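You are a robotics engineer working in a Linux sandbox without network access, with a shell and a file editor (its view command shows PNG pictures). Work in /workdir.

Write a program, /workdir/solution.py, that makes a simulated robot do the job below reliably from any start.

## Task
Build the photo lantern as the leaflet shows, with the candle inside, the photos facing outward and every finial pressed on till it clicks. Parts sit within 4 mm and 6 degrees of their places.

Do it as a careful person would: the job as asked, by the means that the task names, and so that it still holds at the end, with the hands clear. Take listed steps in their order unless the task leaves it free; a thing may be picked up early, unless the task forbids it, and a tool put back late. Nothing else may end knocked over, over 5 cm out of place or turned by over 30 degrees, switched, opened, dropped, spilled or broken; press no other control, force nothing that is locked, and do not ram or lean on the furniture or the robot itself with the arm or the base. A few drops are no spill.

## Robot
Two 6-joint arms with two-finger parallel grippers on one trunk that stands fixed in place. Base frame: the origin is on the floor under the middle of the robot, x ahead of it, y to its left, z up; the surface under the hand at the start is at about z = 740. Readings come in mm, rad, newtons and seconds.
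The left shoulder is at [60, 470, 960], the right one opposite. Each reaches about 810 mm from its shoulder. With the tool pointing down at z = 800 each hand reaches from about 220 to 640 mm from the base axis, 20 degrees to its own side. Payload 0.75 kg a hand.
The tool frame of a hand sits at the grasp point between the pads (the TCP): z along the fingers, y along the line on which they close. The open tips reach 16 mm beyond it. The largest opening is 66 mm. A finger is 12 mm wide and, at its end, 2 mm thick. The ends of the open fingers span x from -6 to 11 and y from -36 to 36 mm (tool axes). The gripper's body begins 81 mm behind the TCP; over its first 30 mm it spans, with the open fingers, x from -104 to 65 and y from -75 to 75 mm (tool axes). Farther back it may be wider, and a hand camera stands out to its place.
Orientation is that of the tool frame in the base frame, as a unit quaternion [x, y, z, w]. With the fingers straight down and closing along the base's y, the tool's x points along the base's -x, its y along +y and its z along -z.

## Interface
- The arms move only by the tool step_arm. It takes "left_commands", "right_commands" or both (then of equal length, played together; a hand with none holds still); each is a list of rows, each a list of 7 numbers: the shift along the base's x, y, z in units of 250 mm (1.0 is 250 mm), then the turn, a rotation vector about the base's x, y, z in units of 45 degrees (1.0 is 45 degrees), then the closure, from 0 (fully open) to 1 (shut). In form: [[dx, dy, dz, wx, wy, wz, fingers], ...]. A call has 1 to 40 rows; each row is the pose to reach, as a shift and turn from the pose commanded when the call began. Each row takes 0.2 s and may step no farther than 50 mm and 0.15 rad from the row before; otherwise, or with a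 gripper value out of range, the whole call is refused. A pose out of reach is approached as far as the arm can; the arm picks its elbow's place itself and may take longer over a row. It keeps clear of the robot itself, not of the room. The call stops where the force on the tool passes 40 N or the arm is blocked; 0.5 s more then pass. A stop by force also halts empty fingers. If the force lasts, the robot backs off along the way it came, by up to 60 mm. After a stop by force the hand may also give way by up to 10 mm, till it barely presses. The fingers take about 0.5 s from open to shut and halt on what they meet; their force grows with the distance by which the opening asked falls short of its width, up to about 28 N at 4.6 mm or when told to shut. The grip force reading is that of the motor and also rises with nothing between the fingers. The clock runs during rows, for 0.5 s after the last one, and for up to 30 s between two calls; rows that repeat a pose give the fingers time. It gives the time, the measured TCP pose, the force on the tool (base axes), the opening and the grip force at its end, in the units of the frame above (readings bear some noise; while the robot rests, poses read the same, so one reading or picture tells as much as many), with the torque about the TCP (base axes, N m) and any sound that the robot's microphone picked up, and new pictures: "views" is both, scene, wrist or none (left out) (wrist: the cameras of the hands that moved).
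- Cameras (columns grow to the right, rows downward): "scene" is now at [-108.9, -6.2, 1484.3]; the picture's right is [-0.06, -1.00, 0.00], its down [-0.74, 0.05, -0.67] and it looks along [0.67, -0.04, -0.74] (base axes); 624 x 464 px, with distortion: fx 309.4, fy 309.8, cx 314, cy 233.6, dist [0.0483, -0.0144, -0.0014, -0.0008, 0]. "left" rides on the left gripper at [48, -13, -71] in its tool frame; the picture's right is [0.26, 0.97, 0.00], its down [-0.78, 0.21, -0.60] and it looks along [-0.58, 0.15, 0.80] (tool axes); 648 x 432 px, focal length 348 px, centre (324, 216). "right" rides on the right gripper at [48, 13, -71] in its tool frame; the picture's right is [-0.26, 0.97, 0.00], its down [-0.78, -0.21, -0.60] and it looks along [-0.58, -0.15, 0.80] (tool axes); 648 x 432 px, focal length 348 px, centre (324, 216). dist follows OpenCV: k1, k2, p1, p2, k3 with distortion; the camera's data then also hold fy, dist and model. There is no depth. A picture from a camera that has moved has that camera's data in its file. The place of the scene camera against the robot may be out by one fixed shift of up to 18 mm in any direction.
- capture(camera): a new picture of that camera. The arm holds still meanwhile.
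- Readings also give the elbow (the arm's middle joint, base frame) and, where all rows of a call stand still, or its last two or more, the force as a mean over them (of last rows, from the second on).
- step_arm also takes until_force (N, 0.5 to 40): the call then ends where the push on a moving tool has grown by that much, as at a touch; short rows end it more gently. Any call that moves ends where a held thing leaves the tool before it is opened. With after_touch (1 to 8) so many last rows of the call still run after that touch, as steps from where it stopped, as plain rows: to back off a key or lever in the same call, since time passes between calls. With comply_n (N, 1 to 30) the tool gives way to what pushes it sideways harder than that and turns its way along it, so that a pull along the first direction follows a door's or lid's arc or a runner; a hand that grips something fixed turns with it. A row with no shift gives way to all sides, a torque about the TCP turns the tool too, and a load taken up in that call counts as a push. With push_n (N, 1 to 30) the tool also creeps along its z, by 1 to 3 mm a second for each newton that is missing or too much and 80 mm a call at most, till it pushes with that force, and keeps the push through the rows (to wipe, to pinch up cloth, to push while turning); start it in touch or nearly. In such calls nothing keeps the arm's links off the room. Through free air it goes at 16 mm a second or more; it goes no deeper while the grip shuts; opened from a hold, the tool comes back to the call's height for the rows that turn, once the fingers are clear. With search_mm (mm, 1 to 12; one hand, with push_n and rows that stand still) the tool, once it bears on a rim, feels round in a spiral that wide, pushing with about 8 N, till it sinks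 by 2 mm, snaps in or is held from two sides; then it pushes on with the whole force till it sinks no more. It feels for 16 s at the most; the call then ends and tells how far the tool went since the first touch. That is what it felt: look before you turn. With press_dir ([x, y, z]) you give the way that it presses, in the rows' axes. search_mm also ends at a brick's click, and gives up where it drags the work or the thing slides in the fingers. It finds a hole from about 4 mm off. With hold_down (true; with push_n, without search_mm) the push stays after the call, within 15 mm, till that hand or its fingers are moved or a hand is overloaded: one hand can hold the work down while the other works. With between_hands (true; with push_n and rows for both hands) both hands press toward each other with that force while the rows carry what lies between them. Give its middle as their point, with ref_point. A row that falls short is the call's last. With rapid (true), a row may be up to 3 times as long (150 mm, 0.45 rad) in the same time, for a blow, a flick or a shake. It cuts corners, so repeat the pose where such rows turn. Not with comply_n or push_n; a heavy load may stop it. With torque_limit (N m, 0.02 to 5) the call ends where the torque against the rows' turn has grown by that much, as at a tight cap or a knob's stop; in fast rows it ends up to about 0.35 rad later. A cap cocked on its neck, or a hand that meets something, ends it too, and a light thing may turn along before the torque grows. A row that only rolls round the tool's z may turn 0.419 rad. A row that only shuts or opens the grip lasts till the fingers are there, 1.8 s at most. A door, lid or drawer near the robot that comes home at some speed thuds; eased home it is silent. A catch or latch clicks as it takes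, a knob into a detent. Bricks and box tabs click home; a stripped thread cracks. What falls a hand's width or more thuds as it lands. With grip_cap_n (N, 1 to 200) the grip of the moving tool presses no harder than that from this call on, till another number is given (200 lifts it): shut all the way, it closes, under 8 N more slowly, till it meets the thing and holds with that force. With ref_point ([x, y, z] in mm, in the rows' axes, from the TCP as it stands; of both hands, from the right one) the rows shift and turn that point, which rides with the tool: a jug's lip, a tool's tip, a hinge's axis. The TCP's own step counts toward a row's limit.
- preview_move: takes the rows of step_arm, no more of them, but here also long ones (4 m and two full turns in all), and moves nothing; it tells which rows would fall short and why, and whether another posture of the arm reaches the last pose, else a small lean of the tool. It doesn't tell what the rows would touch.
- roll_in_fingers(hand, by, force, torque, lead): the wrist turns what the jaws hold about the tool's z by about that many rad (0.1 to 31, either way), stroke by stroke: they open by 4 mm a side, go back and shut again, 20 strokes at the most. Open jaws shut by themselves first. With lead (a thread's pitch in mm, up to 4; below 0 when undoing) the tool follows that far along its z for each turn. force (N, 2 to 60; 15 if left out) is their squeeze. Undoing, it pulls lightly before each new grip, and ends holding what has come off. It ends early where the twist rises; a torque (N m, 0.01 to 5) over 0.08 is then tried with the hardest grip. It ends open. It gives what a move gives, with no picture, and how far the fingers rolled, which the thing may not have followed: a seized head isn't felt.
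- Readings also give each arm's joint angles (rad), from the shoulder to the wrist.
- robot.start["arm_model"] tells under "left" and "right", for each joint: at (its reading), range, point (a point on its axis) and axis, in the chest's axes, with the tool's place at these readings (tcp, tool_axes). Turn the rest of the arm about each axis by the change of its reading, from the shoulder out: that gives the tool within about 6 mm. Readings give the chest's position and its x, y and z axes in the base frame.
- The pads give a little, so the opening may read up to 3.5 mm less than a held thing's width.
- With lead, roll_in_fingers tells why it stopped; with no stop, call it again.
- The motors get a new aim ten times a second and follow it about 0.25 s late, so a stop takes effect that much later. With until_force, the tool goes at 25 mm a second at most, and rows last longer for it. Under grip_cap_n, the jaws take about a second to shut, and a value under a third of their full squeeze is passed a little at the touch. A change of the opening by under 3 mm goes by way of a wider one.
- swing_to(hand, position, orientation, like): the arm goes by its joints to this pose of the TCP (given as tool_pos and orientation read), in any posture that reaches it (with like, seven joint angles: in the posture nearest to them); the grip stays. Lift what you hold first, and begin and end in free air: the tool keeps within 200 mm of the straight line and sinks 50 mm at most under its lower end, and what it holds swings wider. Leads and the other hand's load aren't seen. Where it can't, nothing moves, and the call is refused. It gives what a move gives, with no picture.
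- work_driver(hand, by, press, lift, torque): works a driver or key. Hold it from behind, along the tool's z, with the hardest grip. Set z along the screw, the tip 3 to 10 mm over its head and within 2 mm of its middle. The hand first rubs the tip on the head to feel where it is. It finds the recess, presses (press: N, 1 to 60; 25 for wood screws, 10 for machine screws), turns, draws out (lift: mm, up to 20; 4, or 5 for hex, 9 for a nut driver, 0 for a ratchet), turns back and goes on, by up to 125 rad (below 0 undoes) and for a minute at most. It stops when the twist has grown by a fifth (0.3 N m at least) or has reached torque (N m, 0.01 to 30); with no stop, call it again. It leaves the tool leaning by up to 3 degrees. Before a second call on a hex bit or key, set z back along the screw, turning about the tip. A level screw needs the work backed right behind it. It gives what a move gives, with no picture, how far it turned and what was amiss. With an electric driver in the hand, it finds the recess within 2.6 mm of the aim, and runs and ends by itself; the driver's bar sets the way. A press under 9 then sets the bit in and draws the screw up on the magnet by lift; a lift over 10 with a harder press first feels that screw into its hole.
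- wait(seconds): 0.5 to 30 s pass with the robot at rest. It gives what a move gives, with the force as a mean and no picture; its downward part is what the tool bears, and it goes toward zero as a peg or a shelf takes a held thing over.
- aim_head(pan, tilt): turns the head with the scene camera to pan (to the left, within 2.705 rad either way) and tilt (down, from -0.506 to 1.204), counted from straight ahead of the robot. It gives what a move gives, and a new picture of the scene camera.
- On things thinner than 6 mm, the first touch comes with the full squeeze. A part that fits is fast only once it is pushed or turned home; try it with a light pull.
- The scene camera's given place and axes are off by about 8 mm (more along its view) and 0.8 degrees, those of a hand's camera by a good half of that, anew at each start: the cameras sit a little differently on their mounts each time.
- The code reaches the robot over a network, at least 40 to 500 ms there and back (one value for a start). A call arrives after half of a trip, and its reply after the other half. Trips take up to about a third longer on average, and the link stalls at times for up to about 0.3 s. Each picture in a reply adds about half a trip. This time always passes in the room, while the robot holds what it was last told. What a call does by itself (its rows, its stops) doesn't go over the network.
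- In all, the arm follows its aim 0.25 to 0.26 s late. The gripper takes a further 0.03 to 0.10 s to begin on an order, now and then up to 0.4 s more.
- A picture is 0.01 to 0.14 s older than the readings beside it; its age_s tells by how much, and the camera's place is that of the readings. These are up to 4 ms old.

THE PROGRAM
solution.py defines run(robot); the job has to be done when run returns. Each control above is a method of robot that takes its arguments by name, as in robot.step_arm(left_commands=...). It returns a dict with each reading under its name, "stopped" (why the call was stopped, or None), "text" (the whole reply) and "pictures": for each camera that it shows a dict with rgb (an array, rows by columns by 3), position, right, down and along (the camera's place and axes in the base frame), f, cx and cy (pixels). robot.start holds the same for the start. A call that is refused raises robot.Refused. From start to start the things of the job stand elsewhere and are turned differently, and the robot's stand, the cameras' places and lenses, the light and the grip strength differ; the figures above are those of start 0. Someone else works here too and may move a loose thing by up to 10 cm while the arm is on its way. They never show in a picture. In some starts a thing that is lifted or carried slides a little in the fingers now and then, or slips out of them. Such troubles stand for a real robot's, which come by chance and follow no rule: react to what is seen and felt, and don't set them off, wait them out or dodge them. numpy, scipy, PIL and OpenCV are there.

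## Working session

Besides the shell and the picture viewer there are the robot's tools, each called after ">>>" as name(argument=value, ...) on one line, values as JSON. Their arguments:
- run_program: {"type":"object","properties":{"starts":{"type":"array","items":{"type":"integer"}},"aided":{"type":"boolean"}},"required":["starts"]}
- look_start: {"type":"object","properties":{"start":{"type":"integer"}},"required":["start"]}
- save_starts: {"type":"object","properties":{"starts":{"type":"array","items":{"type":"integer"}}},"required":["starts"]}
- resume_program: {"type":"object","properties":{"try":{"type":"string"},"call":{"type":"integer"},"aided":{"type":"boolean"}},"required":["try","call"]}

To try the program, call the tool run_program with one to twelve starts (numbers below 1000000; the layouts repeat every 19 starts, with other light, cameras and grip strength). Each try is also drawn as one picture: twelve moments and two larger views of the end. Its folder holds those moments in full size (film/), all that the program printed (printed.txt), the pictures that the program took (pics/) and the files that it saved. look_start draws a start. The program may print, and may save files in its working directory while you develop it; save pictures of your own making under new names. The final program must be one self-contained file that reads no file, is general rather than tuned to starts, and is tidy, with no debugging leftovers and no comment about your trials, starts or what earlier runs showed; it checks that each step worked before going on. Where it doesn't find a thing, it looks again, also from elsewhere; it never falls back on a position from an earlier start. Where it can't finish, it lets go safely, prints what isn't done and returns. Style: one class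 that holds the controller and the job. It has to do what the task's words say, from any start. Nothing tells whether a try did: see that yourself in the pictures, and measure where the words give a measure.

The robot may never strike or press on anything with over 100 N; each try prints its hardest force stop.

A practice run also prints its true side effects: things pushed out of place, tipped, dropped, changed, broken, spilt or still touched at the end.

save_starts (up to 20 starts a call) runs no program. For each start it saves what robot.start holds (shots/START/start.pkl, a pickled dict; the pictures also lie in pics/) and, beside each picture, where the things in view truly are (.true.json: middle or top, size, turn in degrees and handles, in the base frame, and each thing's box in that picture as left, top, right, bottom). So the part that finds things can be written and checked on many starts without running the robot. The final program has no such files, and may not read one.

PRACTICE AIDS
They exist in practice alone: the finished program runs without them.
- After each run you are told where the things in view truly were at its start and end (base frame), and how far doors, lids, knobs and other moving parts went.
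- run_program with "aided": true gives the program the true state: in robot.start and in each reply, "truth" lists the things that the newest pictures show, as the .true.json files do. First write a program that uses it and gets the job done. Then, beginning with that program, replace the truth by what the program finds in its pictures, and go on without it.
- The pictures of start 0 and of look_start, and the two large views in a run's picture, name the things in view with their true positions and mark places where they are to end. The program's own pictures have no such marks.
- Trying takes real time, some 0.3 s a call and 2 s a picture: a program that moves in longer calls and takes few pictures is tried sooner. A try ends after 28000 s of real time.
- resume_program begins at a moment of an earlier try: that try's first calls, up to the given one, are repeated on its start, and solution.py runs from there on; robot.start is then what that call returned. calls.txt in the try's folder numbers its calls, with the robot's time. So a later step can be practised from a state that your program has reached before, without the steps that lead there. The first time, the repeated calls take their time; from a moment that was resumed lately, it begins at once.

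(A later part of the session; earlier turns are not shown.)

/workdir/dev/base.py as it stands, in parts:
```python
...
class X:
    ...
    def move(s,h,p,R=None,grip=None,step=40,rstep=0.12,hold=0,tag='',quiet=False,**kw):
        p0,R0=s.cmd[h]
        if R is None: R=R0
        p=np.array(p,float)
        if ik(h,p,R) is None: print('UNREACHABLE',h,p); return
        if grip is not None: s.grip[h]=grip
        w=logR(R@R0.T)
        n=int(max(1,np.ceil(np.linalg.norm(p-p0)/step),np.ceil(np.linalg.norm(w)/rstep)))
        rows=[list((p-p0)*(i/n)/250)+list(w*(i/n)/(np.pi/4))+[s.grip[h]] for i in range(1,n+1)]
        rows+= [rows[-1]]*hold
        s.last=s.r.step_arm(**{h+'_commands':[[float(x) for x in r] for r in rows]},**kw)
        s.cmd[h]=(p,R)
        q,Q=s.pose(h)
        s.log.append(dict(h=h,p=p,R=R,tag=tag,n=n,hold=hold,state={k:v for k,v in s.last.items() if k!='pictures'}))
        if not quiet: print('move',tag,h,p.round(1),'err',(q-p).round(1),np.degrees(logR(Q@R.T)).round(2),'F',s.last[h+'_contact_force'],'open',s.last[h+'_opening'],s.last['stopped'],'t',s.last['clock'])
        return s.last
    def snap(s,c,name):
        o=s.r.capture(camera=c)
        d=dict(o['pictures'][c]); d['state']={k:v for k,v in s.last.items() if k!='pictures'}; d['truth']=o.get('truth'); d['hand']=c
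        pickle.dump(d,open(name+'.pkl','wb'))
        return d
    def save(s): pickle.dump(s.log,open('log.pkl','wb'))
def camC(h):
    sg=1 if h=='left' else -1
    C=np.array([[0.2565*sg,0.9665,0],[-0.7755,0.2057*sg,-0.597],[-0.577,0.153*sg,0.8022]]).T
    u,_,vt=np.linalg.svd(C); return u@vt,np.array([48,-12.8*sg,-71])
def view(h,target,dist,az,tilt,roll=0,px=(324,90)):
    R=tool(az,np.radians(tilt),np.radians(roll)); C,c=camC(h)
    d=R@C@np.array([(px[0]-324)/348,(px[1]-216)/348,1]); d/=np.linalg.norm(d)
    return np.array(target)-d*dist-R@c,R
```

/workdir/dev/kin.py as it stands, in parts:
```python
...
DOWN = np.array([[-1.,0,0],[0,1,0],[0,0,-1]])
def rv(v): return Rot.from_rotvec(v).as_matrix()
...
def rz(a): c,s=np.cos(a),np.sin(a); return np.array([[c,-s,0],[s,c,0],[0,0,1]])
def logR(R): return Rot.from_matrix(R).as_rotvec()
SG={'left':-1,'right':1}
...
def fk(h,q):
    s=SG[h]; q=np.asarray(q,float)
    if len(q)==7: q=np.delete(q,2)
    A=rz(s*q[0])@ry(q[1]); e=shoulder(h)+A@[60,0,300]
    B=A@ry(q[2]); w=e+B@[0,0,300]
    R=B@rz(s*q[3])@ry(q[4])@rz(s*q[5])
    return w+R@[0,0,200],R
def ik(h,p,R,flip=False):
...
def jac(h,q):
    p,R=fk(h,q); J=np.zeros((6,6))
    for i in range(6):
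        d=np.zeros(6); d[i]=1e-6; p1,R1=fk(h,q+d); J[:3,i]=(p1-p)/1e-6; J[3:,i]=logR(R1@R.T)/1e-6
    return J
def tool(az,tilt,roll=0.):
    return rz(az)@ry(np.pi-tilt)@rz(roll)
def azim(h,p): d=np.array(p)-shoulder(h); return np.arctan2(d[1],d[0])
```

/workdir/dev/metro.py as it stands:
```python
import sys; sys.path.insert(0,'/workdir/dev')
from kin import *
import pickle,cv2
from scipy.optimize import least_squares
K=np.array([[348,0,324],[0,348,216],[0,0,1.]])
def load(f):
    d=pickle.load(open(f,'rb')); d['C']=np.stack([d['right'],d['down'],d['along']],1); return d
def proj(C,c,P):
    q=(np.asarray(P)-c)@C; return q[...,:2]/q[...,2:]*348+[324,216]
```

View /workdir/tmp/a.png

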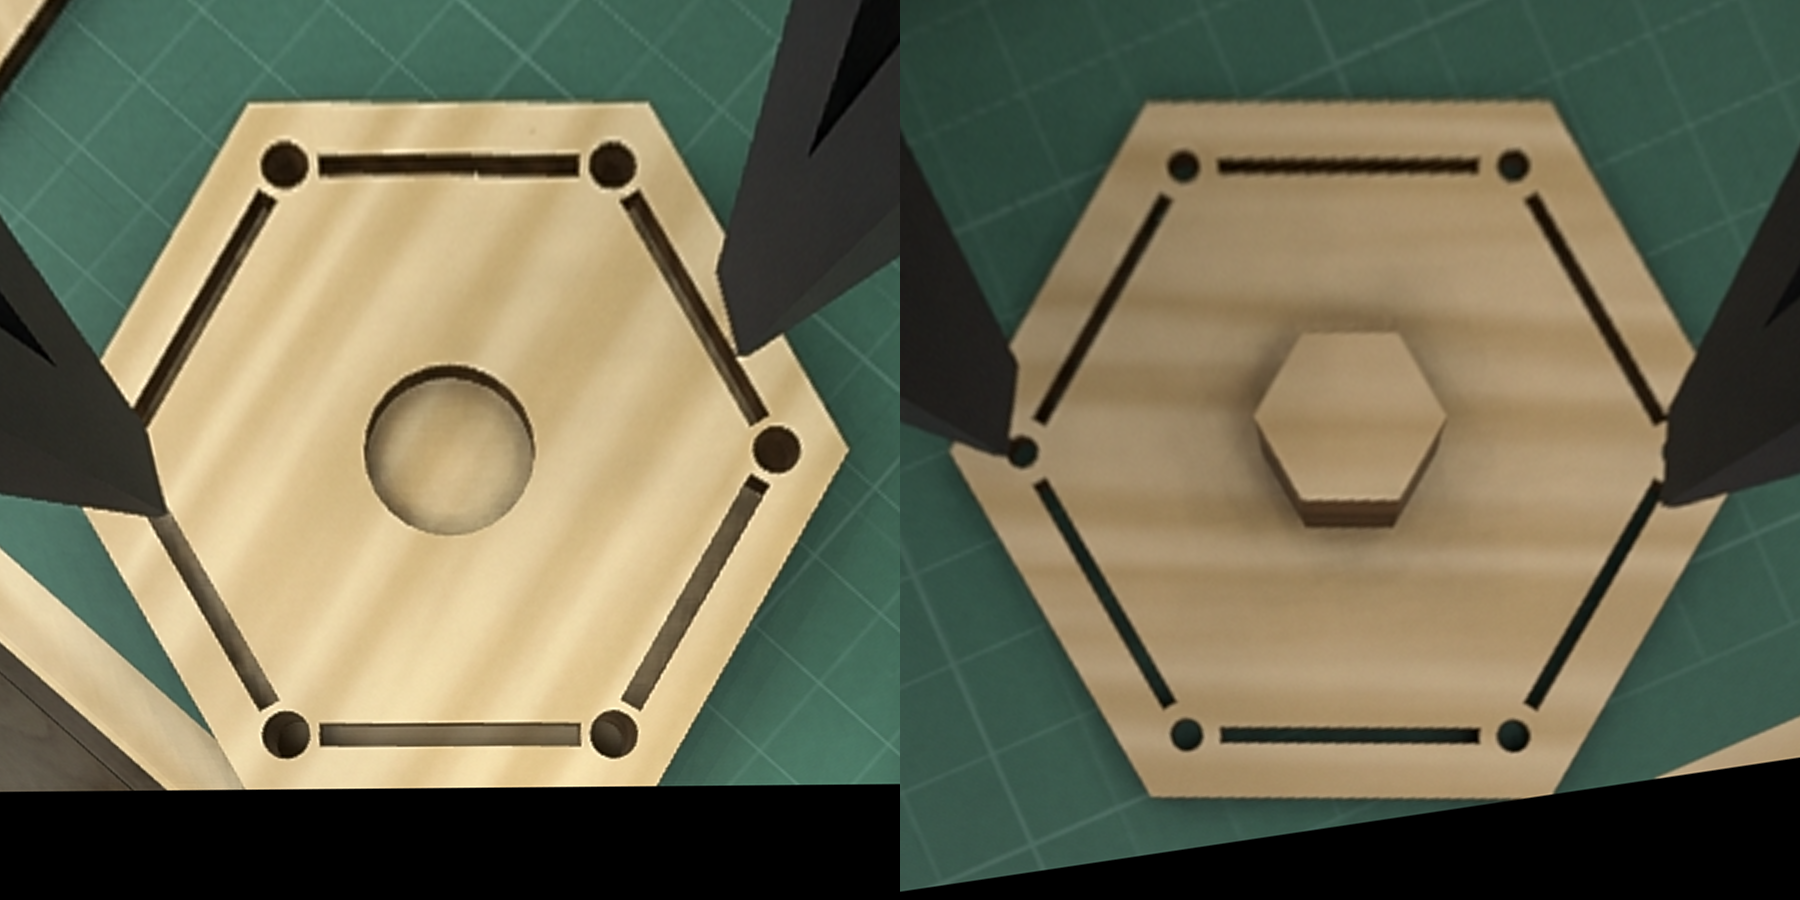

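```bash
cd /workdir; cat >> dev/metro.py <<'E'
def plate(dims):
    # returns points, outward(dark side) dirs, label
    Ro,Rh,rh,sl,sw,rc=dims
    P=[];N=[];Lb=[]
    for k in range(6):
        a=np.pi/3*k; e=np.array([np.cos(a),np.sin(a),0]); n=np.array([np.cos(a+np.pi/6),np.sin(a+np.pi/6),0]); t=np.array([-n[1],n[0],0])
        for s in np.linspace(-46,46,16): P.append(n*Ro*np.cos(np.pi/6)+t*s); N.append(n); Lb.append(0)
        for b in np.arange(12)*np.pi/6:
            u=np.array([np.cos(b),np.sin(b),0]); P.append(e*Rh+u*rh); N.append(-u); Lb.append(1)
        for s in np.linspace(-29,29,12):
            for g in (1,-1): P.append(n*(Rh*np.cos(np.pi/6)+g*sw/2)+t*s); N.append(-g*n); Lb.append(2)
        for g in (1,-1):
            for o in (-.7,0,.7): P.append(n*(Rh*np.cos(np.pi/6)+o)+t*g*sl/2); N.append(-g*t); Lb.append(3)
    if rc>0:
        for b in np.arange(36)*np.pi/18:
            u=np.array([np.cos(b),np.sin(b),0]); P.append(u*rc); N.append(-u); Lb.append(4)
    return np.array(P),np.array(N),np.array(Lb)
def pc(q): return q[...,:2]/q[...,2:]*348+[324,216]
def measure(g,uv,n,r,minG=4):
    o=np.arange(-r,r+.01,.5)
    m=(uv[:,None]+n[:,None]*o[None,:,None]).astype(np.float32)
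    pr=cv2.remap(g,m[...,0]-.5,m[...,1]-.5,cv2.INTER_CUBIC,borderValue=np.nan)
    d=pr[:,:-2]-pr[:,2:]
    d=np.nan_to_num(d,nan=0); i=np.clip(d.argmax(1),1,d.shape[1]-2); k=np.arange(len(i))
    a,b,c=d[k,i-1],d[k,i],d[k,i+1]
    ok=(b>minG)&(b>=a)&(b>=c)
    off=o[i+1]+.5*np.clip(.5*(a-c)/np.minimum(a-2*b+c,-1e-6),-1,1)
    return off,ok,b
def edges(R,t,P,N):
    T=np.cross(N,[0,0,1.]); q=P@R.T+t; uv=pc(q); tt=pc(q+.1*T@R.T)-uv; nn=pc(q+.1*N@R.T)-uv
    n=np.stack([tt[:,1],-tt[:,0]],1); n/=np.linalg.norm(n,axis=1,keepdims=True); n*=np.sign((n*nn).sum(1))[:,None]
    return uv,n
def fit(g,R,t,dims,rs=(12,8,5,3,2,2)):
    P,N,Lb=plate(dims)
    for r in rs:
        uv,n=edges(R,t,P,N); off,ok,b=measure(g,uv,n,r); tg=uv+n*off[:,None]
        f=lambda x:((pc(P[ok]@(rv(x[:3])@R).T+t+x[3:])-tg[ok])*n[ok]).sum(1)
        x=least_squares(f,np.zeros(6),loss='cauchy',f_scale=max(.3,r/6),x_scale=[.01]*3+[1]*3).x
        R=rv(x[:3])@R; t=t+x[3:]
    return R,t,(tg,n,ok),f(x)
def coarse(g,R,t,dims,rng=50):
    P,N,Lb=plate(dims); gb=cv2.GaussianBlur(g,(0,0),1.5); gx=cv2.Sobel(gb,cv2.CV_32F,1,0); gy=cv2.Sobel(gb,cv2.CV_32F,0,1)
    m=np.hypot(gx,gy)+30; gx/=m; gy/=m; best=(-1,)
    gx=np.pad(gx,200); gy=np.pad(gy,200)
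    for sc in (.92,.96,1,1.04,1.08):
      for a in np.radians([-6,-4,-2,0,2,4,6]):
        uv,n=edges(R@rz(a),t*sc,P,N); S=0
        for (u,v),(nx,ny) in zip(np.round(uv).astype(int)+200,n):
            if rng<=u<1048-rng-1 and rng<=v<832-rng-1: S=S-nx*gx[v-rng:v+rng+1,u-rng:u+rng+1]-ny*gy[v-rng:v+rng+1,u-rng:u+rng+1]
        j=np.unravel_index(S.argmax(),S.shape)
        if S[j]>best[0]: best=(S[j],sc,a,j[1]-rng,j[0]-rng)
    _,sc,a,du,dv=best; t=t*sc; t2=t+np.array([du,dv,0])*t[2]/348
    w=rv(np.cross(t,t2)/np.linalg.norm(t)/np.linalg.norm(t2))
    return w@R@rz(a),w@t
E
cat > tmp/m1.py <<'E'
import sys; sys.path.insert(0,'/workdir/dev')
from metro import *
for name,n,cen,yaw,dims in [('base',8,[377,-22,763.5],-168,[100,82,6.2,65,6,21.4]),('top',6,[388,232,746],-113,[100,82,4.2,65,4.4,0])]:
    data=[]
    for i in range(n):
        d=load(f'runs/004_start10/{name}{i}.pkl'); g=d['rgb'][:,:,0].astype(np.float32)
        R=d['C'].T@rz(np.radians(yaw)); t=d['C'].T@(cen-d['position'])
        R,t=coarse(g,R,t,dims); R,t,m,res=fit(g,R,t,dims); data.append((R,t,m))
        Ct=rz(np.radians(yaw))@R.T; ct=cen-Ct@t
        h=d['hand']; st=d['state']; p=np.array(st[h+'_tool_pos']); Rr=Rot.from_quat(st[h+'_orientation']).as_matrix()
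        E=Ct@d['C'].T
        az=azim(h,p)
        print(name,i,'inl',(abs(res)<1).sum(),'rms',res[abs(res)<1].std().round(2),'dcam',(ct-d['position']).round(1),'rot(arm frame)',np.degrees(rz(-az)@logR(E)).round(2),'dtcp(arm)',(rz(-az)@(ct+E@(p-d['position'])-p)).round(1),np.round(np.delete(st[h+'_joint angles'],2),2))
    def f(x):
        dm=[100]+list(x[:5]); dm[5]=dm[5] if dims[5] else 0; P,N,_=plate(dm); r=[]
        for k,(R,t,(tg,nn,ok)) in enumerate(data):
            y=x[6+6*k:12+6*k]; r.append(((pc(P[ok]@(rv(y[:3])@R).T+t+y[3:])-tg[ok])*nn[ok]).sum(1)+x[5])
        return np.concatenate(r)
    s=least_squares(f,np.r_[dims[1:],0,np.zeros(6*n)],loss='cauchy',f_scale=.3,x_scale='jac')
    print(name,'Rh,rh,sl,sw,rc,bias',s.x[:6].round(3))
E
python3 tmp/m1.py
```

```text
base 0 inl 381 rms 0.2 dcam [-0.1 -7.2  1.7] rot(arm frame) [-1.54  0.19  2.34] dtcp(arm) [-5.7 -3.9  1.9] [0.98 0.43 1.29 0.01 1.43 0.03]
base 1 inl 338 rms 0.22 dcam [-0.3 -7.3  1.6] rot(arm frame) [-1.48  0.18  2.49] dtcp(arm) [-5.8 -3.7  1.8] [0.98 0.6  1.26 0.01 1.3  0.02]
base 2 inl 313 rms 0.19 dcam [-5.8 -5.5  0.7] rot(arm frame) [-1.58  0.26  2.43] dtcp(arm) [-6.2  1.2  1.7] [ 1.02  0.66  1.15 -0.01  1.34  0.76]
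base 3 inl 339 rms 0.23 dcam [ 4.8 -5.4  2.3] rot(arm frame) [-1.3   0.09  2.48] dtcp(arm) [-2.5 -6.9  1.7] [ 0.92  0.64  1.21  0.02  1.32 -0.74]
base 4 inl 344 rms 0.22 dcam [-0.3 -7.7 -1.4] rot(arm frame) [-1.81  0.14  2.82] dtcp(arm) [-6.  -1.9 -1.2] [0.96 0.35 1.93 0.01 0.44 0.  ]
base 5 inl 381 rms 0.21 dcam [-1.4 -6.2 -4. ] rot(arm frame) [-1.86  0.13  2.77] dtcp(arm) [-5.3  1.2 -3.8] [ 0.97  0.34  2.28  0.01 -0.28  0.  ]
base 6 inl 382 rms 0.2 dcam [-0.5 -6.7 -3.8] rot(arm frame) [-1.86  0.15  2.76] dtcp(arm) [-5.2  0.3 -3.5] [ 1.02  0.02  2.61  0.16 -0.28 -0.1 ]
base 7 inl 378 rms 0.19 dcam [-0.5 -7.3 -3.3] rot(arm frame) [-1.78  0.12  2.87] dtcp(arm) [-5.7 -0.4 -3. ] [ 1.    0.13  2.38  0.48 -0.02 -0.45]
base Rh,rh,sl,sw,rc,bias [82.022  6.096 65.644  6.046 21.454  0.224]
top 0 inl 348 rms 0.28 dcam [4.2 4.4 0.4] rot(arm frame) [-3.45  4.19  5.91] dtcp(arm) [-6.5  6.  -3.6] [ 0.67 -0.03  1.95  0.02  1.24  0.05]
top 1 inl 323 rms 0.28 dcam [4.9 4.7 1. ] rot(arm frame) [-3.19  4.3   6.59] dtcp(arm) [-6.1  7.6 -3. ] [0.65 0.17 1.96 0.02 1.03 0.01]
top 2 inl 297 rms 0.27 dcam [8.3 5.9 0.9] rot(arm frame) [-3.6   4.25  6.62] dtcp(arm) [-7.8  7.6 -3.2] [0.71 0.21 1.91 0.01 1.02 0.77]
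top 3 inl 109 rms 0.47 dcam [-23.5 -18.6   5.3] rot(arm frame) [2.23 4.78 9.6 ] dtcp(arm) [-14.7 -15.7   0.4] [ 0.65 -0.    2.48  0.06  0.25 -0.04]
top 4 inl 120 rms 0.41 dcam [-4.8 -6.4 -0.5] rot(arm frame) [-2.59  1.94  6.9 ] dtcp(arm) [-3.4 -0.6 -3.9] [ 0.65 -0.    2.59  0.3   0.02 -0.28]
top 5 inl 232 rms 0.28 dcam [5.3 5.1 1. ] rot(arm frame) [-3.15  4.29  6.95] dtcp(arm) [-5.6  8.8 -3. ] [ 0.63  0.32  1.93  0.04  0.87 -0.03]
top Rh,rh,sl,sw,rc,bias [8.207200e+01 4.311000e+00 6.556700e+01 4.344000e+00 1.764901e+03
 4.190000e-01]
```

```bash
cd /workdir
python3 - <<'E'
s=open('/workdir/dev/base.py').read()
s=s.replace("        if not quiet:","        for k in s.last:\n            if 'reach' in k or 'sound' in k: print('!!',k,s.last[k])\n        if not quiet:")
open('/workdir/dev/base.py','w').write(s)
E
cat dev/kin.py dev/base.py > solution.py; cat >> solution.py <<'E'
def run(robot):
    x=X(robot); t0=time.time(); rng=np.random.default_rng(0)
    T={}
    for t in robot.start['truth']: T.setdefault(t['name'],[]).append(np.array(t['centre']))
    B=T['lantern base'][0]+[0,0,11]
    x.move('right',[330,-450,1020],DOWN)
    for h in ('left','right'):
        az=azim(h,B)
        x.move(h,B+[-60,-120*SG[h],220],tool(az,0.3))
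        for i,(d,da,tl,ro) in enumerate([(250,0,15,0),(330,0,25,0),(220,0,30,0),(250,0,15,60),(250,0,15,-60),(250,0,20,120),(250,0,20,-120),(250,25,25,0),(250,-25,25,0),(220,0,20,0)]):
            if ro==-120: x.move(h,x.cmd[h][0],tool(az,0.35))
            p,R=view(h,B,d,az+np.radians(da),tl,ro,px=(324,140))
            if x.move(h,p,R,hold=1,tag='v') is not None: x.snap(h,f'{h}v{i}')
        p,R=x.cmd[h]; q0=ik(h,p,R)
        for i in range(24):
            q=q0+rng.normal(size=6)*0.02
            x.move(h,*fk(h,q),hold=[0,1,3][i%3],tag='j',quiet=True)
            if i%2==0: x.snap(h,f'{h}j{i}')
        x.move(h,[330,-400*SG[h],1000],tool(0,0.2))
    h='right'
    u=np.array([np.cos(np.radians(42)),np.sin(np.radians(42)),0]); R=tool(np.radians(50),0.3)
    x.move(h,B-u*105+[0,0,120],R,grip=1)
    x.move(h,B-u*105+[0,0,3],R,step=20)
    for k in range(8):
        x.move(h,B-u*(105-12*(k+1))+[0,0,3],R,step=4,tag='push')
    x.move(h,B-u*50+[0,0,120],R)
    x.save(); print('real',time.time()-t0)
E
```

```text
(no output)
```

>>> run_program(starts=[10], aided=true)

```text
start 10: the program ran to its end; ended at 225 s after 130 calls; force stops 0; side effects: none; picture: runs/005_start10/film.png
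truly, at the start (base frame, mm): lantern base middle [377.0, -22.0, 752.0], turned -168.0 degrees; lantern pillar middle [592.0, 315.0, 813.0], turned -100.0 degrees; lantern pillar middle [585.0, 272.0, 813.0], turned -100.0 degrees; lantern pillar middle [578.0, 228.0, 813.0], turned -100.0 degrees; lantern pillar middle [571.0, 185.0, 813.0], turned -100.0 degrees; lantern pillar middle [563.0, 141.0, 813.0], turned -100.0 degrees; lantern pillar middle [556.0, 98.0, 813.0], turned -100.0 degrees; battery candle middle [401.0, -218.0, 774.0], turned -114.0 degrees; lantern top middle [388.0, 232.0, 753.0], turned -113.0 degrees; blue photo slide middle [456.0, -408.0, 809.0], turned -89.0 degrees; orange photo slide middle [459.0, -318.0, 809.0], turned -89.0 degrees; green photo slide middle [532.0, -497.0, 809.0], turned -89.0 degrees; blue photo slide middle [534.0, -317.0, 809.0], turned -89.0 degrees; orange photo slide middle [457.0, -498.0, 809.0], turned -89.0 degrees; green photo slide middle [535.0, -407.0, 809.0], turned -89.0 degrees; gold finial middle [354.0, -376.0, 752.0], turned 144.0 degrees
truly, at the end (base frame, mm): lantern base middle [433.0, 28.0, 752.0], turned -170.0 degrees; lantern pillar middle [592.0, 315.0, 813.0], turned -100.0 degrees; lantern pillar middle [585.0, 272.0, 813.0], turned -100.0 degrees; lantern pillar middle [578.0, 228.0, 813.0], turned -100.0 degrees; lantern pillar middle [571.0, 185.0, 813.0], turned -100.0 degrees; lantern pillar middle [563.0, 141.0, 813.0], turned -100.0 degrees; lantern pillar middle [556.0, 98.0, 813.0], turned -100.0 degrees; battery candle middle [401.0, -218.0, 774.0], turned -114.0 degrees; lantern top middle [388.0, 232.0, 753.0], turned -113.0 degrees; blue photo slide middle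 [456.0, -408.0, 809.0], turned -89.0 degrees; orange photo slide middle [459.0, -318.0, 809.0], turned -89.0 degrees; green photo slide middle [532.0, -497.0, 809.0], turned -89.0 degrees; blue photo slide middle [534.0, -317.0, 809.0], turned -89.0 degrees; orange photo slide middle [457.0, -498.0, 809.0], turned -89.0 degrees; green photo slide middle [535.0, -407.0, 809.0], turned -89.0 degrees; gold finial middle [354.0, -376.0, 752.0], turned 144.0 degrees
.0
move v right [311.3 -96.8 855.3] err [-4.8 -5.   1.4] [0.03 0.47 0.48] F [-5.9, -6.2, 2.1] open 66.0 None t 112.7
move v right [303.7 -36.4 910.8] err [ 1.6 -6.7 -0.9] [-1.17 -0.59 -0.07] F [-4.6, -10.5, -1.3] open 66.0 None t 116.7
move v right [ 363.5 -106.6  904.7] err [-1.9  0.  -5.5] [-0.34  2.12  0.15] F [5.8, 7.7, -0.8] open 66.0 None t 122.3
move v right [335.5 -15.1 923.2] err [ 1.4 -6.1 -1.8] [-2.31 -0.08 -0.48] F [-5.1, -10.4, -0.5] open 66.0 None t 129.8
move  right [335.5 -15.1 923.2] err [-2.4 -0.7 -7.1] [-0.44  0.5   0.26] F [2.1, 6.0, -1.3] open 66.0 None t 135.3
move v right [395.6 -84.8 915.1] err [-2.3  0.7 -7.7] [-1.76  2.71  0.05] F [6.3, 8.2, -2.5] open 66.0 None t 140.3
move v right [ 343.4 -130.8  883.3] err [-2.2  0.7 -3.4] [0.2  1.42 0.8 ] F [7.4, 7.0, -2.9] open 66.0 None t 145.3
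move v right [272.1 -66.2 883.3] err [ 1.1 -6.8  0.4] [-0.08 -0.5   0.17] F [-2.8, -9.5, 0.2] open 66.0 None t 149.0
move v right [321.4 -82.5 871.1] err [-3.6 -4.9 -0.2] [0.34 0.32 0.26] F [-5.7, -7.8, 0.6] open 66.0 None t 151.8
move  right [ 330. -400. 1000.] err [-1.4  0.9 -0.1] [ 0.11 -0.13  0.01] F [0.2, 2.2, -2.9] open 66.0 None t 203.2
move  right [299.  -92.3 883. ] err [-1.7 -8.7  1.7] [ 0.04  0.38 -0.71] F [-5.4, -7.3, 0.2] open 0.0 None t 206.1
move  right [299.  -92.3 766. ] err [ 1.8 -2.9  7.3] [ 0.6  -0.17 -0.15] F [2.1, 1.6, 3.8] open 0.0 None t 208.4
move push right [307.9 -84.2 766. ] err [-4.5 -5.8  1.8] [ 0.18  0.14 -0.05] F [-6.5, -7.7, 2.6] open 0.0 None t 210.3
move push right [316.8 -76.2 766. ] err [-8.4 -6.3  0. ] [-0.25  0.44  0.15] F [-8.5, -9.3, 3.2] open 0.0 None t 212.0
move push right [325.7 -68.2 766. ] err [-8.7 -5.9  0.1] [-0.26  0.43  0.25] F [-8.6, -9.7, 2.6] open 0.0 None t 213.9
move push right [334.6 -60.1 766. ] err [-9.3 -6.1 -0.6] [-0.21  0.58  0.28] F [-8.3, -9.8, 3.6] open 0.0 None t 215.6
move push right [343.6 -52.1 766. ] err [-9.8 -5.3 -0.5] [-0.21  0.58  0.28] F [-9.8, -11.3, 5.6] open 0.0 None t 217.5
move push right [352.5 -44.1 766. ] err [-10.3  -4.9  -0.3] [-0.21  0.58  0.28] F [-10.1, -10.5, 5.1] open 0.0 None t 219.1
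move push right [361.4 -36.1 766. ] err [-10.3  -4.7  -0.4] [-0.21  0.58  0.28] F [-10.7, -11.8, 5.2] open 0.0 None t 221.1
move push right [370.3 -28.  766. ] err [-10.5  -4.6  -0.2] [-0.21  0.58  0.28] F [-10.2, -11.6, 5.7] open 0.0 None t 222.9
move  right [339.8 -55.5 883. ] err [ 2.4 -3.2 -7.6] [-0.28  0.32 -0.12] F [8.2, 8.7, -1.4] open 0.0 None t 224.8
real 222.5526943206787
```

```bash
cd /workdir; grep '!!' runs/005_start10/printed.txt; cat > tmp/m2.py <<'E'
import sys; sys.path.insert(0,'/workdir/dev')
from metro import *
np.set_printoptions(linewidth=200,suppress=True,precision=2)
L=pickle.load(open('runs/005_start10/log.pkl','rb'))
import matplotlib
E
cat > tmp/m2.py <<'E'
import sys; sys.path.insert(0,'/workdir/dev')
from metro import *
np.set_printoptions(linewidth=200,suppress=True,precision=2)
L=pickle.load(open('runs/005_start10/log.pkl','rb'))
prev={}
rows={'left':[],'right':[]}
for e in L:
    h=e['h']; st=e['state']; q=ik(h,np.array(st[h+'_tool_pos']),Rot.from_quat(st[h+'_orientation']).as_matrix()); qc=ik(h,e['p'],e['R'])
    if h in prev and e['tag']=='j':
        J=jac(h,q); tau=J.T@np.r_[np.array(st[h+'_contact_force'])/1000,st[h+'_moment']]
        rows[h].append((qc-prev[h],qc-q,tau,e['hold']))
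    prev[h]=q
for h in rows:
    print(h)
    for j in range(6):
        a=sorted([(r[0][j]*1000,r[1][j]*1000,r[3]) for r in rows[h]])
        k=np.polyfit([r[1][j] for r in rows[h]],[r[2][j] for r in rows[h]],1)
        print(' j',j,'k',k,' '.join(f'{x:.0f}:{y:.1f}' for x,y,z in a))
dims=[100,82,6.15,65.6,6,21.5]; cen=np.array([377,-22,763.5]); yaw=-168
for h in ('left','right'):
    D=[]
    for nm in [f'v{i}' for i in range(10)]+[f'j{i}' for i in range(0,24,2)]:
        d=load(f'runs/005_start10/{h}{nm}.pkl'); g=d['rgb'][:,:,0].astype(np.float32)
        C=d['C'] if not D else D[-1]['E']@d['C']
        R=C.T@rz(np.radians(yaw)); t=C.T@(cen-d['position'])
        R,t=coarse(g,R,t,dims); R,t,m,res=fit(g,R,t,dims)
        Ct=rz(np.radians(yaw))@R.T; ct=cen-Ct@t
        st=d['state']; p=np.array(st[h+'_tool_pos']); Rr=Rot.from_quat(st[h+'_orientation']).as_matrix()
        D.append(dict(nm=nm,Ct=Ct,ct=ct,p=p,R=Rr,E=Ct@d['C'].T,inl=(abs(res)<1).sum(),Cr=d['C'],cr=d['position'],Rm=R,tm=t))
    pickle.dump(D,open(f'tmp/D{h}.pkl','wb'))
E
python3 tmp/m2.py; cat > tmp/m3.py <<'E'
import sys; sys.path.insert(0,'/workdir/dev')
from metro import *
exec(open('dev/base.py').read())
np.set_printoptions(linewidth=200,suppress=True,precision=2)
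cen=np.array([377,-22,763.5])
for h in ('left','right'):
    D=pickle.load(open(f'tmp/D{h}.pkl','rb')); C0,c0=camC(h)
    def f(x):
        r=[]
        for d in D:
            R=rv(x[:3])@d['R']; Cp=R@rv(x[6:9])@C0; cp=d['p']+x[3:6]+R@(c0+x[9:12])
            Cm=rz(x[12])@d['Ct']; cm=rz(x[12])@(d['ct']-cen)+cen
            E=Cm@Cp.T
            r.append(np.r_[np.degrees(logR(E)),cm+E@(d['p']+x[3:6]-cp)-d['p']-x[3:6]])
        return np.array(r)
    s=least_squares(lambda x:(f(x)*[3,3,3,1,1,1]).ravel(),np.zeros(13),loss='soft_l1'); x=s.x
    print(h,'E',np.degrees(x[:3]),'e',x[3:6],'mount',np.degrees(x[6:9]),x[9:12],'yaw',np.degrees(x[12]))
    for d,r in zip(D,f(x)): print('  ',d['nm'],d['inl'],r, Rot.from_matrix(d['R']).inv().apply(d['cr']-d['p']))
E
python3 tmp/m3.py
```

```text
left
 j 0 k [-18.35   0.25] -58:10.0 -48:6.6 -44:6.5 -35:5.6 -33:8.8 -27:5.5 -21:6.5 -13:5.3 -0:5.6 8:6.3 11:11.0 13:12.2 15:14.0 18:13.9 22:14.3 22:11.7 24:12.4 26:12.7 38:14.4 44:10.7 52:9.0 53:11.1 64:8.8 65:11.9
 j 1 k [-62.52   0.68] -34:-8.3 -32:-8.9 -22:-9.5 -18:-8.4 -10:-9.0 -9:-7.7 -9:-9.0 -8:-4.2 -6:-5.6 -3:-0.8 -2:-2.8 4:5.8 10:9.5 12:11.8 13:12.0 17:13.0 21:14.4 21:17.0 23:15.4 23:15.9 27:18.8 33:15.0 41:16.3 43:17.4
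 j 2 k [-277.54   -3.18] -39:-17.3 -37:-21.3 -36:-17.1 -35:-22.9 -34:-19.2 -31:-15.6 -30:-18.7 -29:-14.5 -28:-19.0 -18:-17.7 -17:-16.2 -15:-16.3 -14:-13.5 -12:-15.5 -6:-6.6 -6:-8.8 -3:-8.4 -1:-5.7 4:-5.5 5:-2.3 10:-6.4 11:-5.8 23:-3.8 27:-6.4
 j 3 k [-15.5   -0.55] -85:-35.6 -79:-39.9 -78:-41.2 -70:-42.6 -67:-34.2 -60:-44.5 -55:-35.7 -53:-40.0 -52:-42.3 -44:-30.7 -38:-35.3 -37:-33.0 -34:-33.2 -33:-40.3 -25:-37.2 -23:-36.5 -17:-35.1 -10:-31.3 -7:-29.4 -6:-28.8 -4:-31.2 1:-32.1 2:-38.1 9:-39.3
 j 4 k [-58.45  -0.49] -41:-12.9 -34:-17.7 -33:-12.7 -33:-10.6 -32:-9.5 -31:-18.1 -28:-15.0 -23:-14.2 -17:-14.9 -17:-10.2 -15:-6.3 -11:-13.6 -11:-9.0 -9:-13.7 -9:-8.4 -9:-7.6 -0:-4.0 3:-7.9 3:-9.8 9:-13.9 14:-2.3 17:-5.1 31:-7.4 44:-5.0
 j 5 k [-14.2    0.52] -3:37.6 1:30.4 8:32.5 9:34.0 19:34.1 20:25.0 26:27.1 30:33.9 32:33.0 32:32.5 38:36.8 38:37.5 41:37.9 47:50.5 48:35.4 49:35.2 52:41.6 53:35.5 54:44.1 57:46.7 58:43.5 61:39.7 61:34.9 86:44.9
right
 j 0 k [-53.19   0.3 ] -47:3.8 -30:1.1 -23:0.8 -22:2.3 -16:1.1 -12:0.1 -12:0.8 -11:3.0 -6:0.5 -4:3.1 -4:0.4 -3:-0.8 -3:-0.5 -1:2.6 4:4.6 10:9.6 11:11.1 18:9.5 26:10.6 31:8.3 34:7.8 44:9.1 54:11.1 65:7.3
 j 1 k [-99.96   1.2 ] -54:-7.8 -42:-9.8 -35:-6.3 -20:-7.3 -18:-7.1 -16:-5.9 -16:-7.2 -12:-8.1 -11:-9.1 -4:-2.4 -2:-0.8 -0:1.1 5:5.5 8:7.8 9:7.8 10:8.5 12:11.1 15:15.9 17:15.7 31:17.1 41:17.1 49:15.0 58:15.5 66:15.8
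 j 2 k [-246.02   -3.54] -69:-24.2 -66:-21.8 -60:-29.2 -39:-19.0 -35:-23.9 -35:-27.3 -35:-25.2 -28:-20.2 -27:-21.0 -27:-25.4 -26:-24.6 -26:-20.5 -23:-22.8 -18:-18.6 -16:-17.8 -14:-13.9 -14:-12.3 -8:-13.1 -4:-7.9 -1:-4.4 -1:-7.6 18:-3.2 34:-11.3 46:-3.3
 j 3 k [-9.27 -0.12] -71:-11.6 -55:-17.4 -51:-19.0 -45:-13.8 -44:-27.0 -41:-19.9 -37:-11.1 -35:-13.8 -31:-14.3 -30:-19.7 -25:-26.3 -20:-10.5 -19:-13.4 -14:-15.0 -11:-9.3 -8:-13.6 -1:-23.6 10:-16.2 16:-9.9 22:-8.9 23:-7.9 28:-13.2 42:-10.9 44:-18.2
 j 4 k [-110.35    0.73] -84:-2.0 -51:3.7 -24:3.7 -22:3.3 -21:3.9 -14:-0.0 -8:1.0 -6:8.1 -3:-0.5 -2:-2.7 -2:0.8 8:2.6 15:5.5 15:5.3 16:2.4 16:6.5 17:4.3 17:5.7 17:6.2 20:9.7 24:11.6 34:6.1 34:8.3 95:10.6
 j 5 k [-5.84  0.1 ] -46:12.6 -37:20.8 -36:9.4 -7:23.4 1:13.1 1:5.7 2:13.9 3:10.7 4:22.0 5:16.2 7:16.1 17:15.8 20:12.7 29:12.4 31:29.1 33:26.0 34:17.7 38:15.5 41:15.7 42:21.5 48:22.2 50:21.2 51:19.1 56:17.8
left E [1.06 5.6  3.89] e [ 2.85 19.11 14.71] mount [-0.54  0.33 -2.21] [-1.17  0.59 22.17] yaw -0.09868500702694688
   v0 370 [ 0.03  0.08 -0.27 -0.54 -1.88  1.48] [ 47.48 -12.83 -70.89]
   v1 384 [ 0.05  0.1  -0.11 -1.74  0.62 -2.06] [ 48.26 -12.63 -71.1 ]
   v2 350 [-0.06 -0.02  0.2   0.66  2.72 -3.5 ] [ 47.61 -12.43 -70.64]
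   v3 375 [-0.09  0.07 -0.38 -0.91 -1.98  1.86] [ 47.78 -12.59 -70.56]
   v4 330 [ 0.06 -0.39 -0.31  0.93 -1.3   0.75] [ 48.2  -13.15 -70.71]
   v5 354 [-0.34 -0.19 -0.54 -0.18 -0.65  0.56] [ 48.   -12.55 -70.86]
   v6 279 [-0.07 -0.6  -0.42  1.61 -0.11 -0.4 ] [ 48.13 -12.92 -70.79]
   v7 339 [ 0.85 -1.46  1.32  1.65  3.04 -3.  ] [ 47.92 -13.45 -70.71]
   v8 372 [-1.5   0.58 -1.1   0.16 -2.69  2.5 ] [ 47.57 -12.42 -70.8 ]
   v9 356 [ 0.02 -0.08  0.1  -0.18  0.34 -0.38] [ 47.9  -13.24 -70.66]
   j0 355 [ 0.09  0.02  0.17 -0.38  0.28 -0.51] [ 47.67 -13.41 -70.48]
   j2 315 [-0.27  0.16  0.05 -0.8   0.11 -0.91] [ 47.65 -12.87 -70.53]
   j4 357 [ 0.09  0.07  0.01  0.22  0.25 -0.14] [ 47.42 -12.79 -70.69]
   j6 344 [-0.14  0.1   0.05 -0.33  0.2  -0.3 ] [ 48.22 -13.   -70.64]
   j8 338 [ 0.3  -0.03  0.16  0.41  0.09  0.66] [ 47.54 -12.88 -70.89]
   j10 341 [-0.03  0.01  0.14 -0.38 -0.    0.18] [ 47.84 -12.87 -70.97]
   j12 341 [ 0.23 -0.01  0.17  0.56  0.41  0.04] [ 47.72 -12.52 -70.76]
   j14 331 [-0.01  0.13  0.05  0.02 -0.35  0.57] [ 47.76 -12.94 -70.96]
   j16 345 [-0.05  0.07  0.05 -0.31  0.16 -0.54] [ 47.43 -12.96 -70.76]
   j18 331 [-0.13  0.03  0.13 -0.66 -0.15 -0.17] [ 47.45 -12.88 -70.89]
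   j20 350 [0.16 0.05 0.24 0.32 0.54 0.12] [ 47.57 -12.87 -70.8 ]
   j22 348 [ 0.15  0.05 -0.03  0.39 -0.03  0.78] [ 47.81 -12.71 -70.69]
right E [-1.21 -1.16  2.02] e [-0.43  0.35  1.59] mount [ 0.01 -0.29 -0.36] [ 6.51 -2.08  0.69] yaw -0.4435280345563792
   v0 375 [-0.05 -0.08 -0.16  0.97  0.05 -0.21] [ 47.31  13.26 -70.34]
   v1 383 [-0.06 -0.13 -0.03  0.67 -0.12 -0.27] [ 47.54  13.23 -70.25]
   v2 372 [ 0.08  0.03  0.21 -0.9   0.59 -0.15] [ 47.14  12.78 -70.51]
   v3 365 [-0.05  0.11 -0.22  0.5  -0.16  0.11] [ 48.1   13.71 -70.53]
   v4 379 [ 0.03  0.05 -0.14  0.84 -0.01 -0.15] [ 47.48  12.38 -70.55]
   v5 339 [ 0.15  0.05 -0.26 -0.22 -0.1  -0.16] [ 49.02  13.36 -70.47]
   v6 362 [-0.09 -0.03  0.27 -0.12  0.31  0.02] [ 47.94  11.86 -70.58]
   v7 373 [ 0.04  0.06  0.09 -0.81 -0.68 -0.81] [ 47.46  12.77 -70.61]
   v8 380 [-0.04 -0.01 -0.12  0.27  0.74  1.11] [ 47.4   13.45 -70.85]
   v9 365 [-0.03  0.05  0.05  0.16  0.    0.14] [ 47.29  13.2  -70.64]
   j0 298 [ 0.09 -0.12 -0.01  0.12  0.19 -0.07] [ 47.04  12.82 -70.59]
   j2 337 [-0.02 -0.04 -0.03  0.04  0.08  0.06] [ 47.59  13.3  -70.65]
   j4 356 [ 0.05  0.01  0.09 -0.06 -0.04  0.24] [ 47.5   13.17 -70.76]
   j6 354 [-0.16 -0.06  0.07 -0.32 -0.58 -0.39] [ 47.83  12.97 -70.61]
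   j8 364 [ 0.04  0.09 -0.06 -0.26  0.03  0.13] [ 47.56  13.09 -70.84]
   j10 351 [-0.02  0.05  0.   -0.13 -0.15  0.12] [ 47.73  13.07 -70.59]
   j12 373 [ 0.06 -0.24  0.21  0.38 -0.07  0.72] [ 46.97  12.61 -71.08]
   j14 346 [-0.09 -0.03  0.03 -0.05 -0.06  0.21] [ 47.27  13.15 -70.76]
   j16 362 [-0.12  0.1   0.01  0.06 -0.33 -0.19] [ 47.73  13.2  -70.5 ]
   j18 369 [ 0.21  0.21 -0.14 -0.74  0.13 -0.51] [ 47.82  13.7  -70.26]
   j20 352 [ 0.02 -0.04  0.07 -0.13  0.16  0.26] [ 47.33  13.06 -70.78]
   j22 360 [-0.03 -0.04  0.03 -0.18  0.03  0.04] [ 47.02  13.27 -70.95]
```

```bash
cd /workdir; cat > tmp/m3.py <<'E'
import sys; sys.path.insert(0,'/workdir/dev')
from metro import *
exec(open('dev/base.py').read())
np.set_printoptions(linewidth=200,suppress=True,precision=2)
cen=np.array([377,-22,763.5])
for h in ('left','right'):
  D=pickle.load(open(f'tmp/D{h}.pkl','rb')); C0,c0=camC(h)
  for d in D: d['q']=ik(h,d['p'],d['R'])
  for mode in ('joint','jointrot'):
    def f(x):
        r=[]
        for d in D:
            p,R=fk(h,d['q']+x[13:19])
            if mode=='jointrot': p=d['p']
            p=p+x[3:6]
            R=rv(x[:3])@R; Cp=R@rv(x[6:9])@C0; cp=p+R@(c0+x[9:12])
            Cm=rz(x[12])@d['Ct']; cm=rz(x[12])@(d['ct']-cen)+cen
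            E=Cm@Cp.T
            r.append(np.r_[np.degrees(logR(E)),cm+E@(p-cp)-p])
        return np.array(r)
    pr=np.r_[[1/.01]*3,[1/30]*3,[1/.008]*3,[1/4]*3,1/.005,[1/.06]*6]*.3
    s=least_squares(lambda x:np.r_[(f(x)*[3,3,3,1,1,1]).ravel(),x*pr],np.zeros(19),loss='soft_l1'); x=s.x
    print(h,mode,'cost',s.cost,'E',np.degrees(x[:3]),'e',x[3:6],'mount',np.degrees(x[6:9]),x[9:12],'yaw',np.degrees(x[12]),'dq',np.degrees(x[13:]))
    print('  rms',f(x).std(0))
    if mode=='joint':
      for d,r in list(zip(D,f(x)))[:10]: print('  ',d['nm'],d['inl'],r,fk(h,d['q']+x[13:19])[0]+x[3:6]-d['p'])
E
python3 tmp/m3.py
```

```text
left joint cost 2.8288702374055936 E [-0.33  0.16  0.08] e [10.37  2.33  1.05] mount [-0.15  0.53 -0.08] [-0.29  1.84  3.77] yaw 0.0007268796850161488 dq [-1.29 -0.02  0.1   3.46  3.86  3.42]
  rms [0.07 0.06 0.07 0.19 0.23 0.18]
   v0 370 [ 0.02 -0.01 -0.05  0.05 -0.2   0.04] [ 3.86 13.98 -1.64]
   v1 384 [-0.08  0.03 -0.06 -0.35 -0.12 -0.1 ] [ 4.78 13.99 -4.16]
   v2 350 [-0.17  0.02 -0.14 -0.29 -0.58  0.1 ] [ 8.12 15.41 -5.1 ]
   v3 375 [ 0.05 -0.07  0.06  0.18 -0.06 -0.03] [ 2.59 12.9  -1.06]
   v4 330 [ 0.04 -0.09  0.07  0.06  0.2  -0.17] [ 5.36 15.07 -2.32]
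   v5 354 [-0.09 -0.02 -0.    0.22  0.02 -0.03] [ 3.22 13.25 -2.09]
   v6 279 [ 0.03 -0.01  0.04  0.09  0.26  0.  ] [ 5.99 15.29 -3.48]
   v7 339 [ 0.12 -0.02 -0.01 -0.13  0.31 -0.43] [10.86 19.44 -4.75]
   v8 372 [-0.06 -0.09  0.05  0.33 -0.26 -0.14] [2.66 8.55 1.05]
   v9 356 [ 0.01 -0.15  0.08 -0.05  0.09 -0.11] [ 5.4  14.58 -2.91]
left jointrot cost 28.767347239864506 E [-0.4   0.27  0.04] e [ 2.99 18.75 13.18] mount [-0.16  0.53 -0.08] [-0.95  2.64 20.36] yaw -0.10294655339454659 dq [-1.36  0.04  0.04  3.33  3.86  3.34]
  rms [0.07 0.06 0.06 0.8  1.27 1.36]
right joint cost 4.384907642904739 E [-0.21 -0.1   0.22] e [ 3.55 -0.98  1.3 ] mount [ 0.12 -0.23  0.02] [ 6.37 -2.02 -0.34] yaw -0.007988109452620422 dq [ 0.8  -0.    0.11 -1.27  0.08 -1.22]
  rms [0.08 0.09 0.12 0.24 0.19 0.27]
   v0 375 [-0.03 -0.08 -0.1   0.29  0.38 -0.27] [ 0.58 -0.03  0.69]
   v1 383 [-0.01 -0.    0.07  0.16  0.16 -0.26] [ 0.95 -0.23  0.67]
   v2 372 [ 0.08  0.02  0.08  0.21  0.09 -0.04] [-1.04  0.95  0.61]
   v3 365 [-0.08  0.08 -0.07  0.    0.2  -0.05] [0.41 0.06 0.88]
   v4 379 [ 0.02  0.03 -0.05  0.29  0.   -0.11] [0.49 0.23 0.51]
   v5 339 [ 0.09  0.01 -0.06 -0.11 -0.09 -0.23] [0.04 0.44 0.85]
   v6 362 [-0.14 -0.06  0.42 -0.09 -0.07  0.13] [0.15 0.66 0.43]
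   v7 373 [ 0.01  0.01  0.04 -0.07 -0.24  0.16] [-0.73  0.09 -0.28]
   v8 380 [-0.05  0.04 -0.09  0.03  0.01  0.1 ] [0.33 0.87 1.69]
   v9 365 [-0.02  0.04  0.01  0.2   0.01  0.14] [-0.14  0.4   0.66]
right jointrot cost 7.193907367169858 E [-0.48  0.03  0.02] e [-0.34  0.3   1.53] mount [ 0.13 -0.24  0.02] [ 6.4  -1.68  0.59] yaw -0.3178368865706981 dq [ 0.76 -0.19 -0.19 -1.24  0.27 -1.15]
  rms [0.08 0.08 0.11 0.48 0.3  0.39]
```

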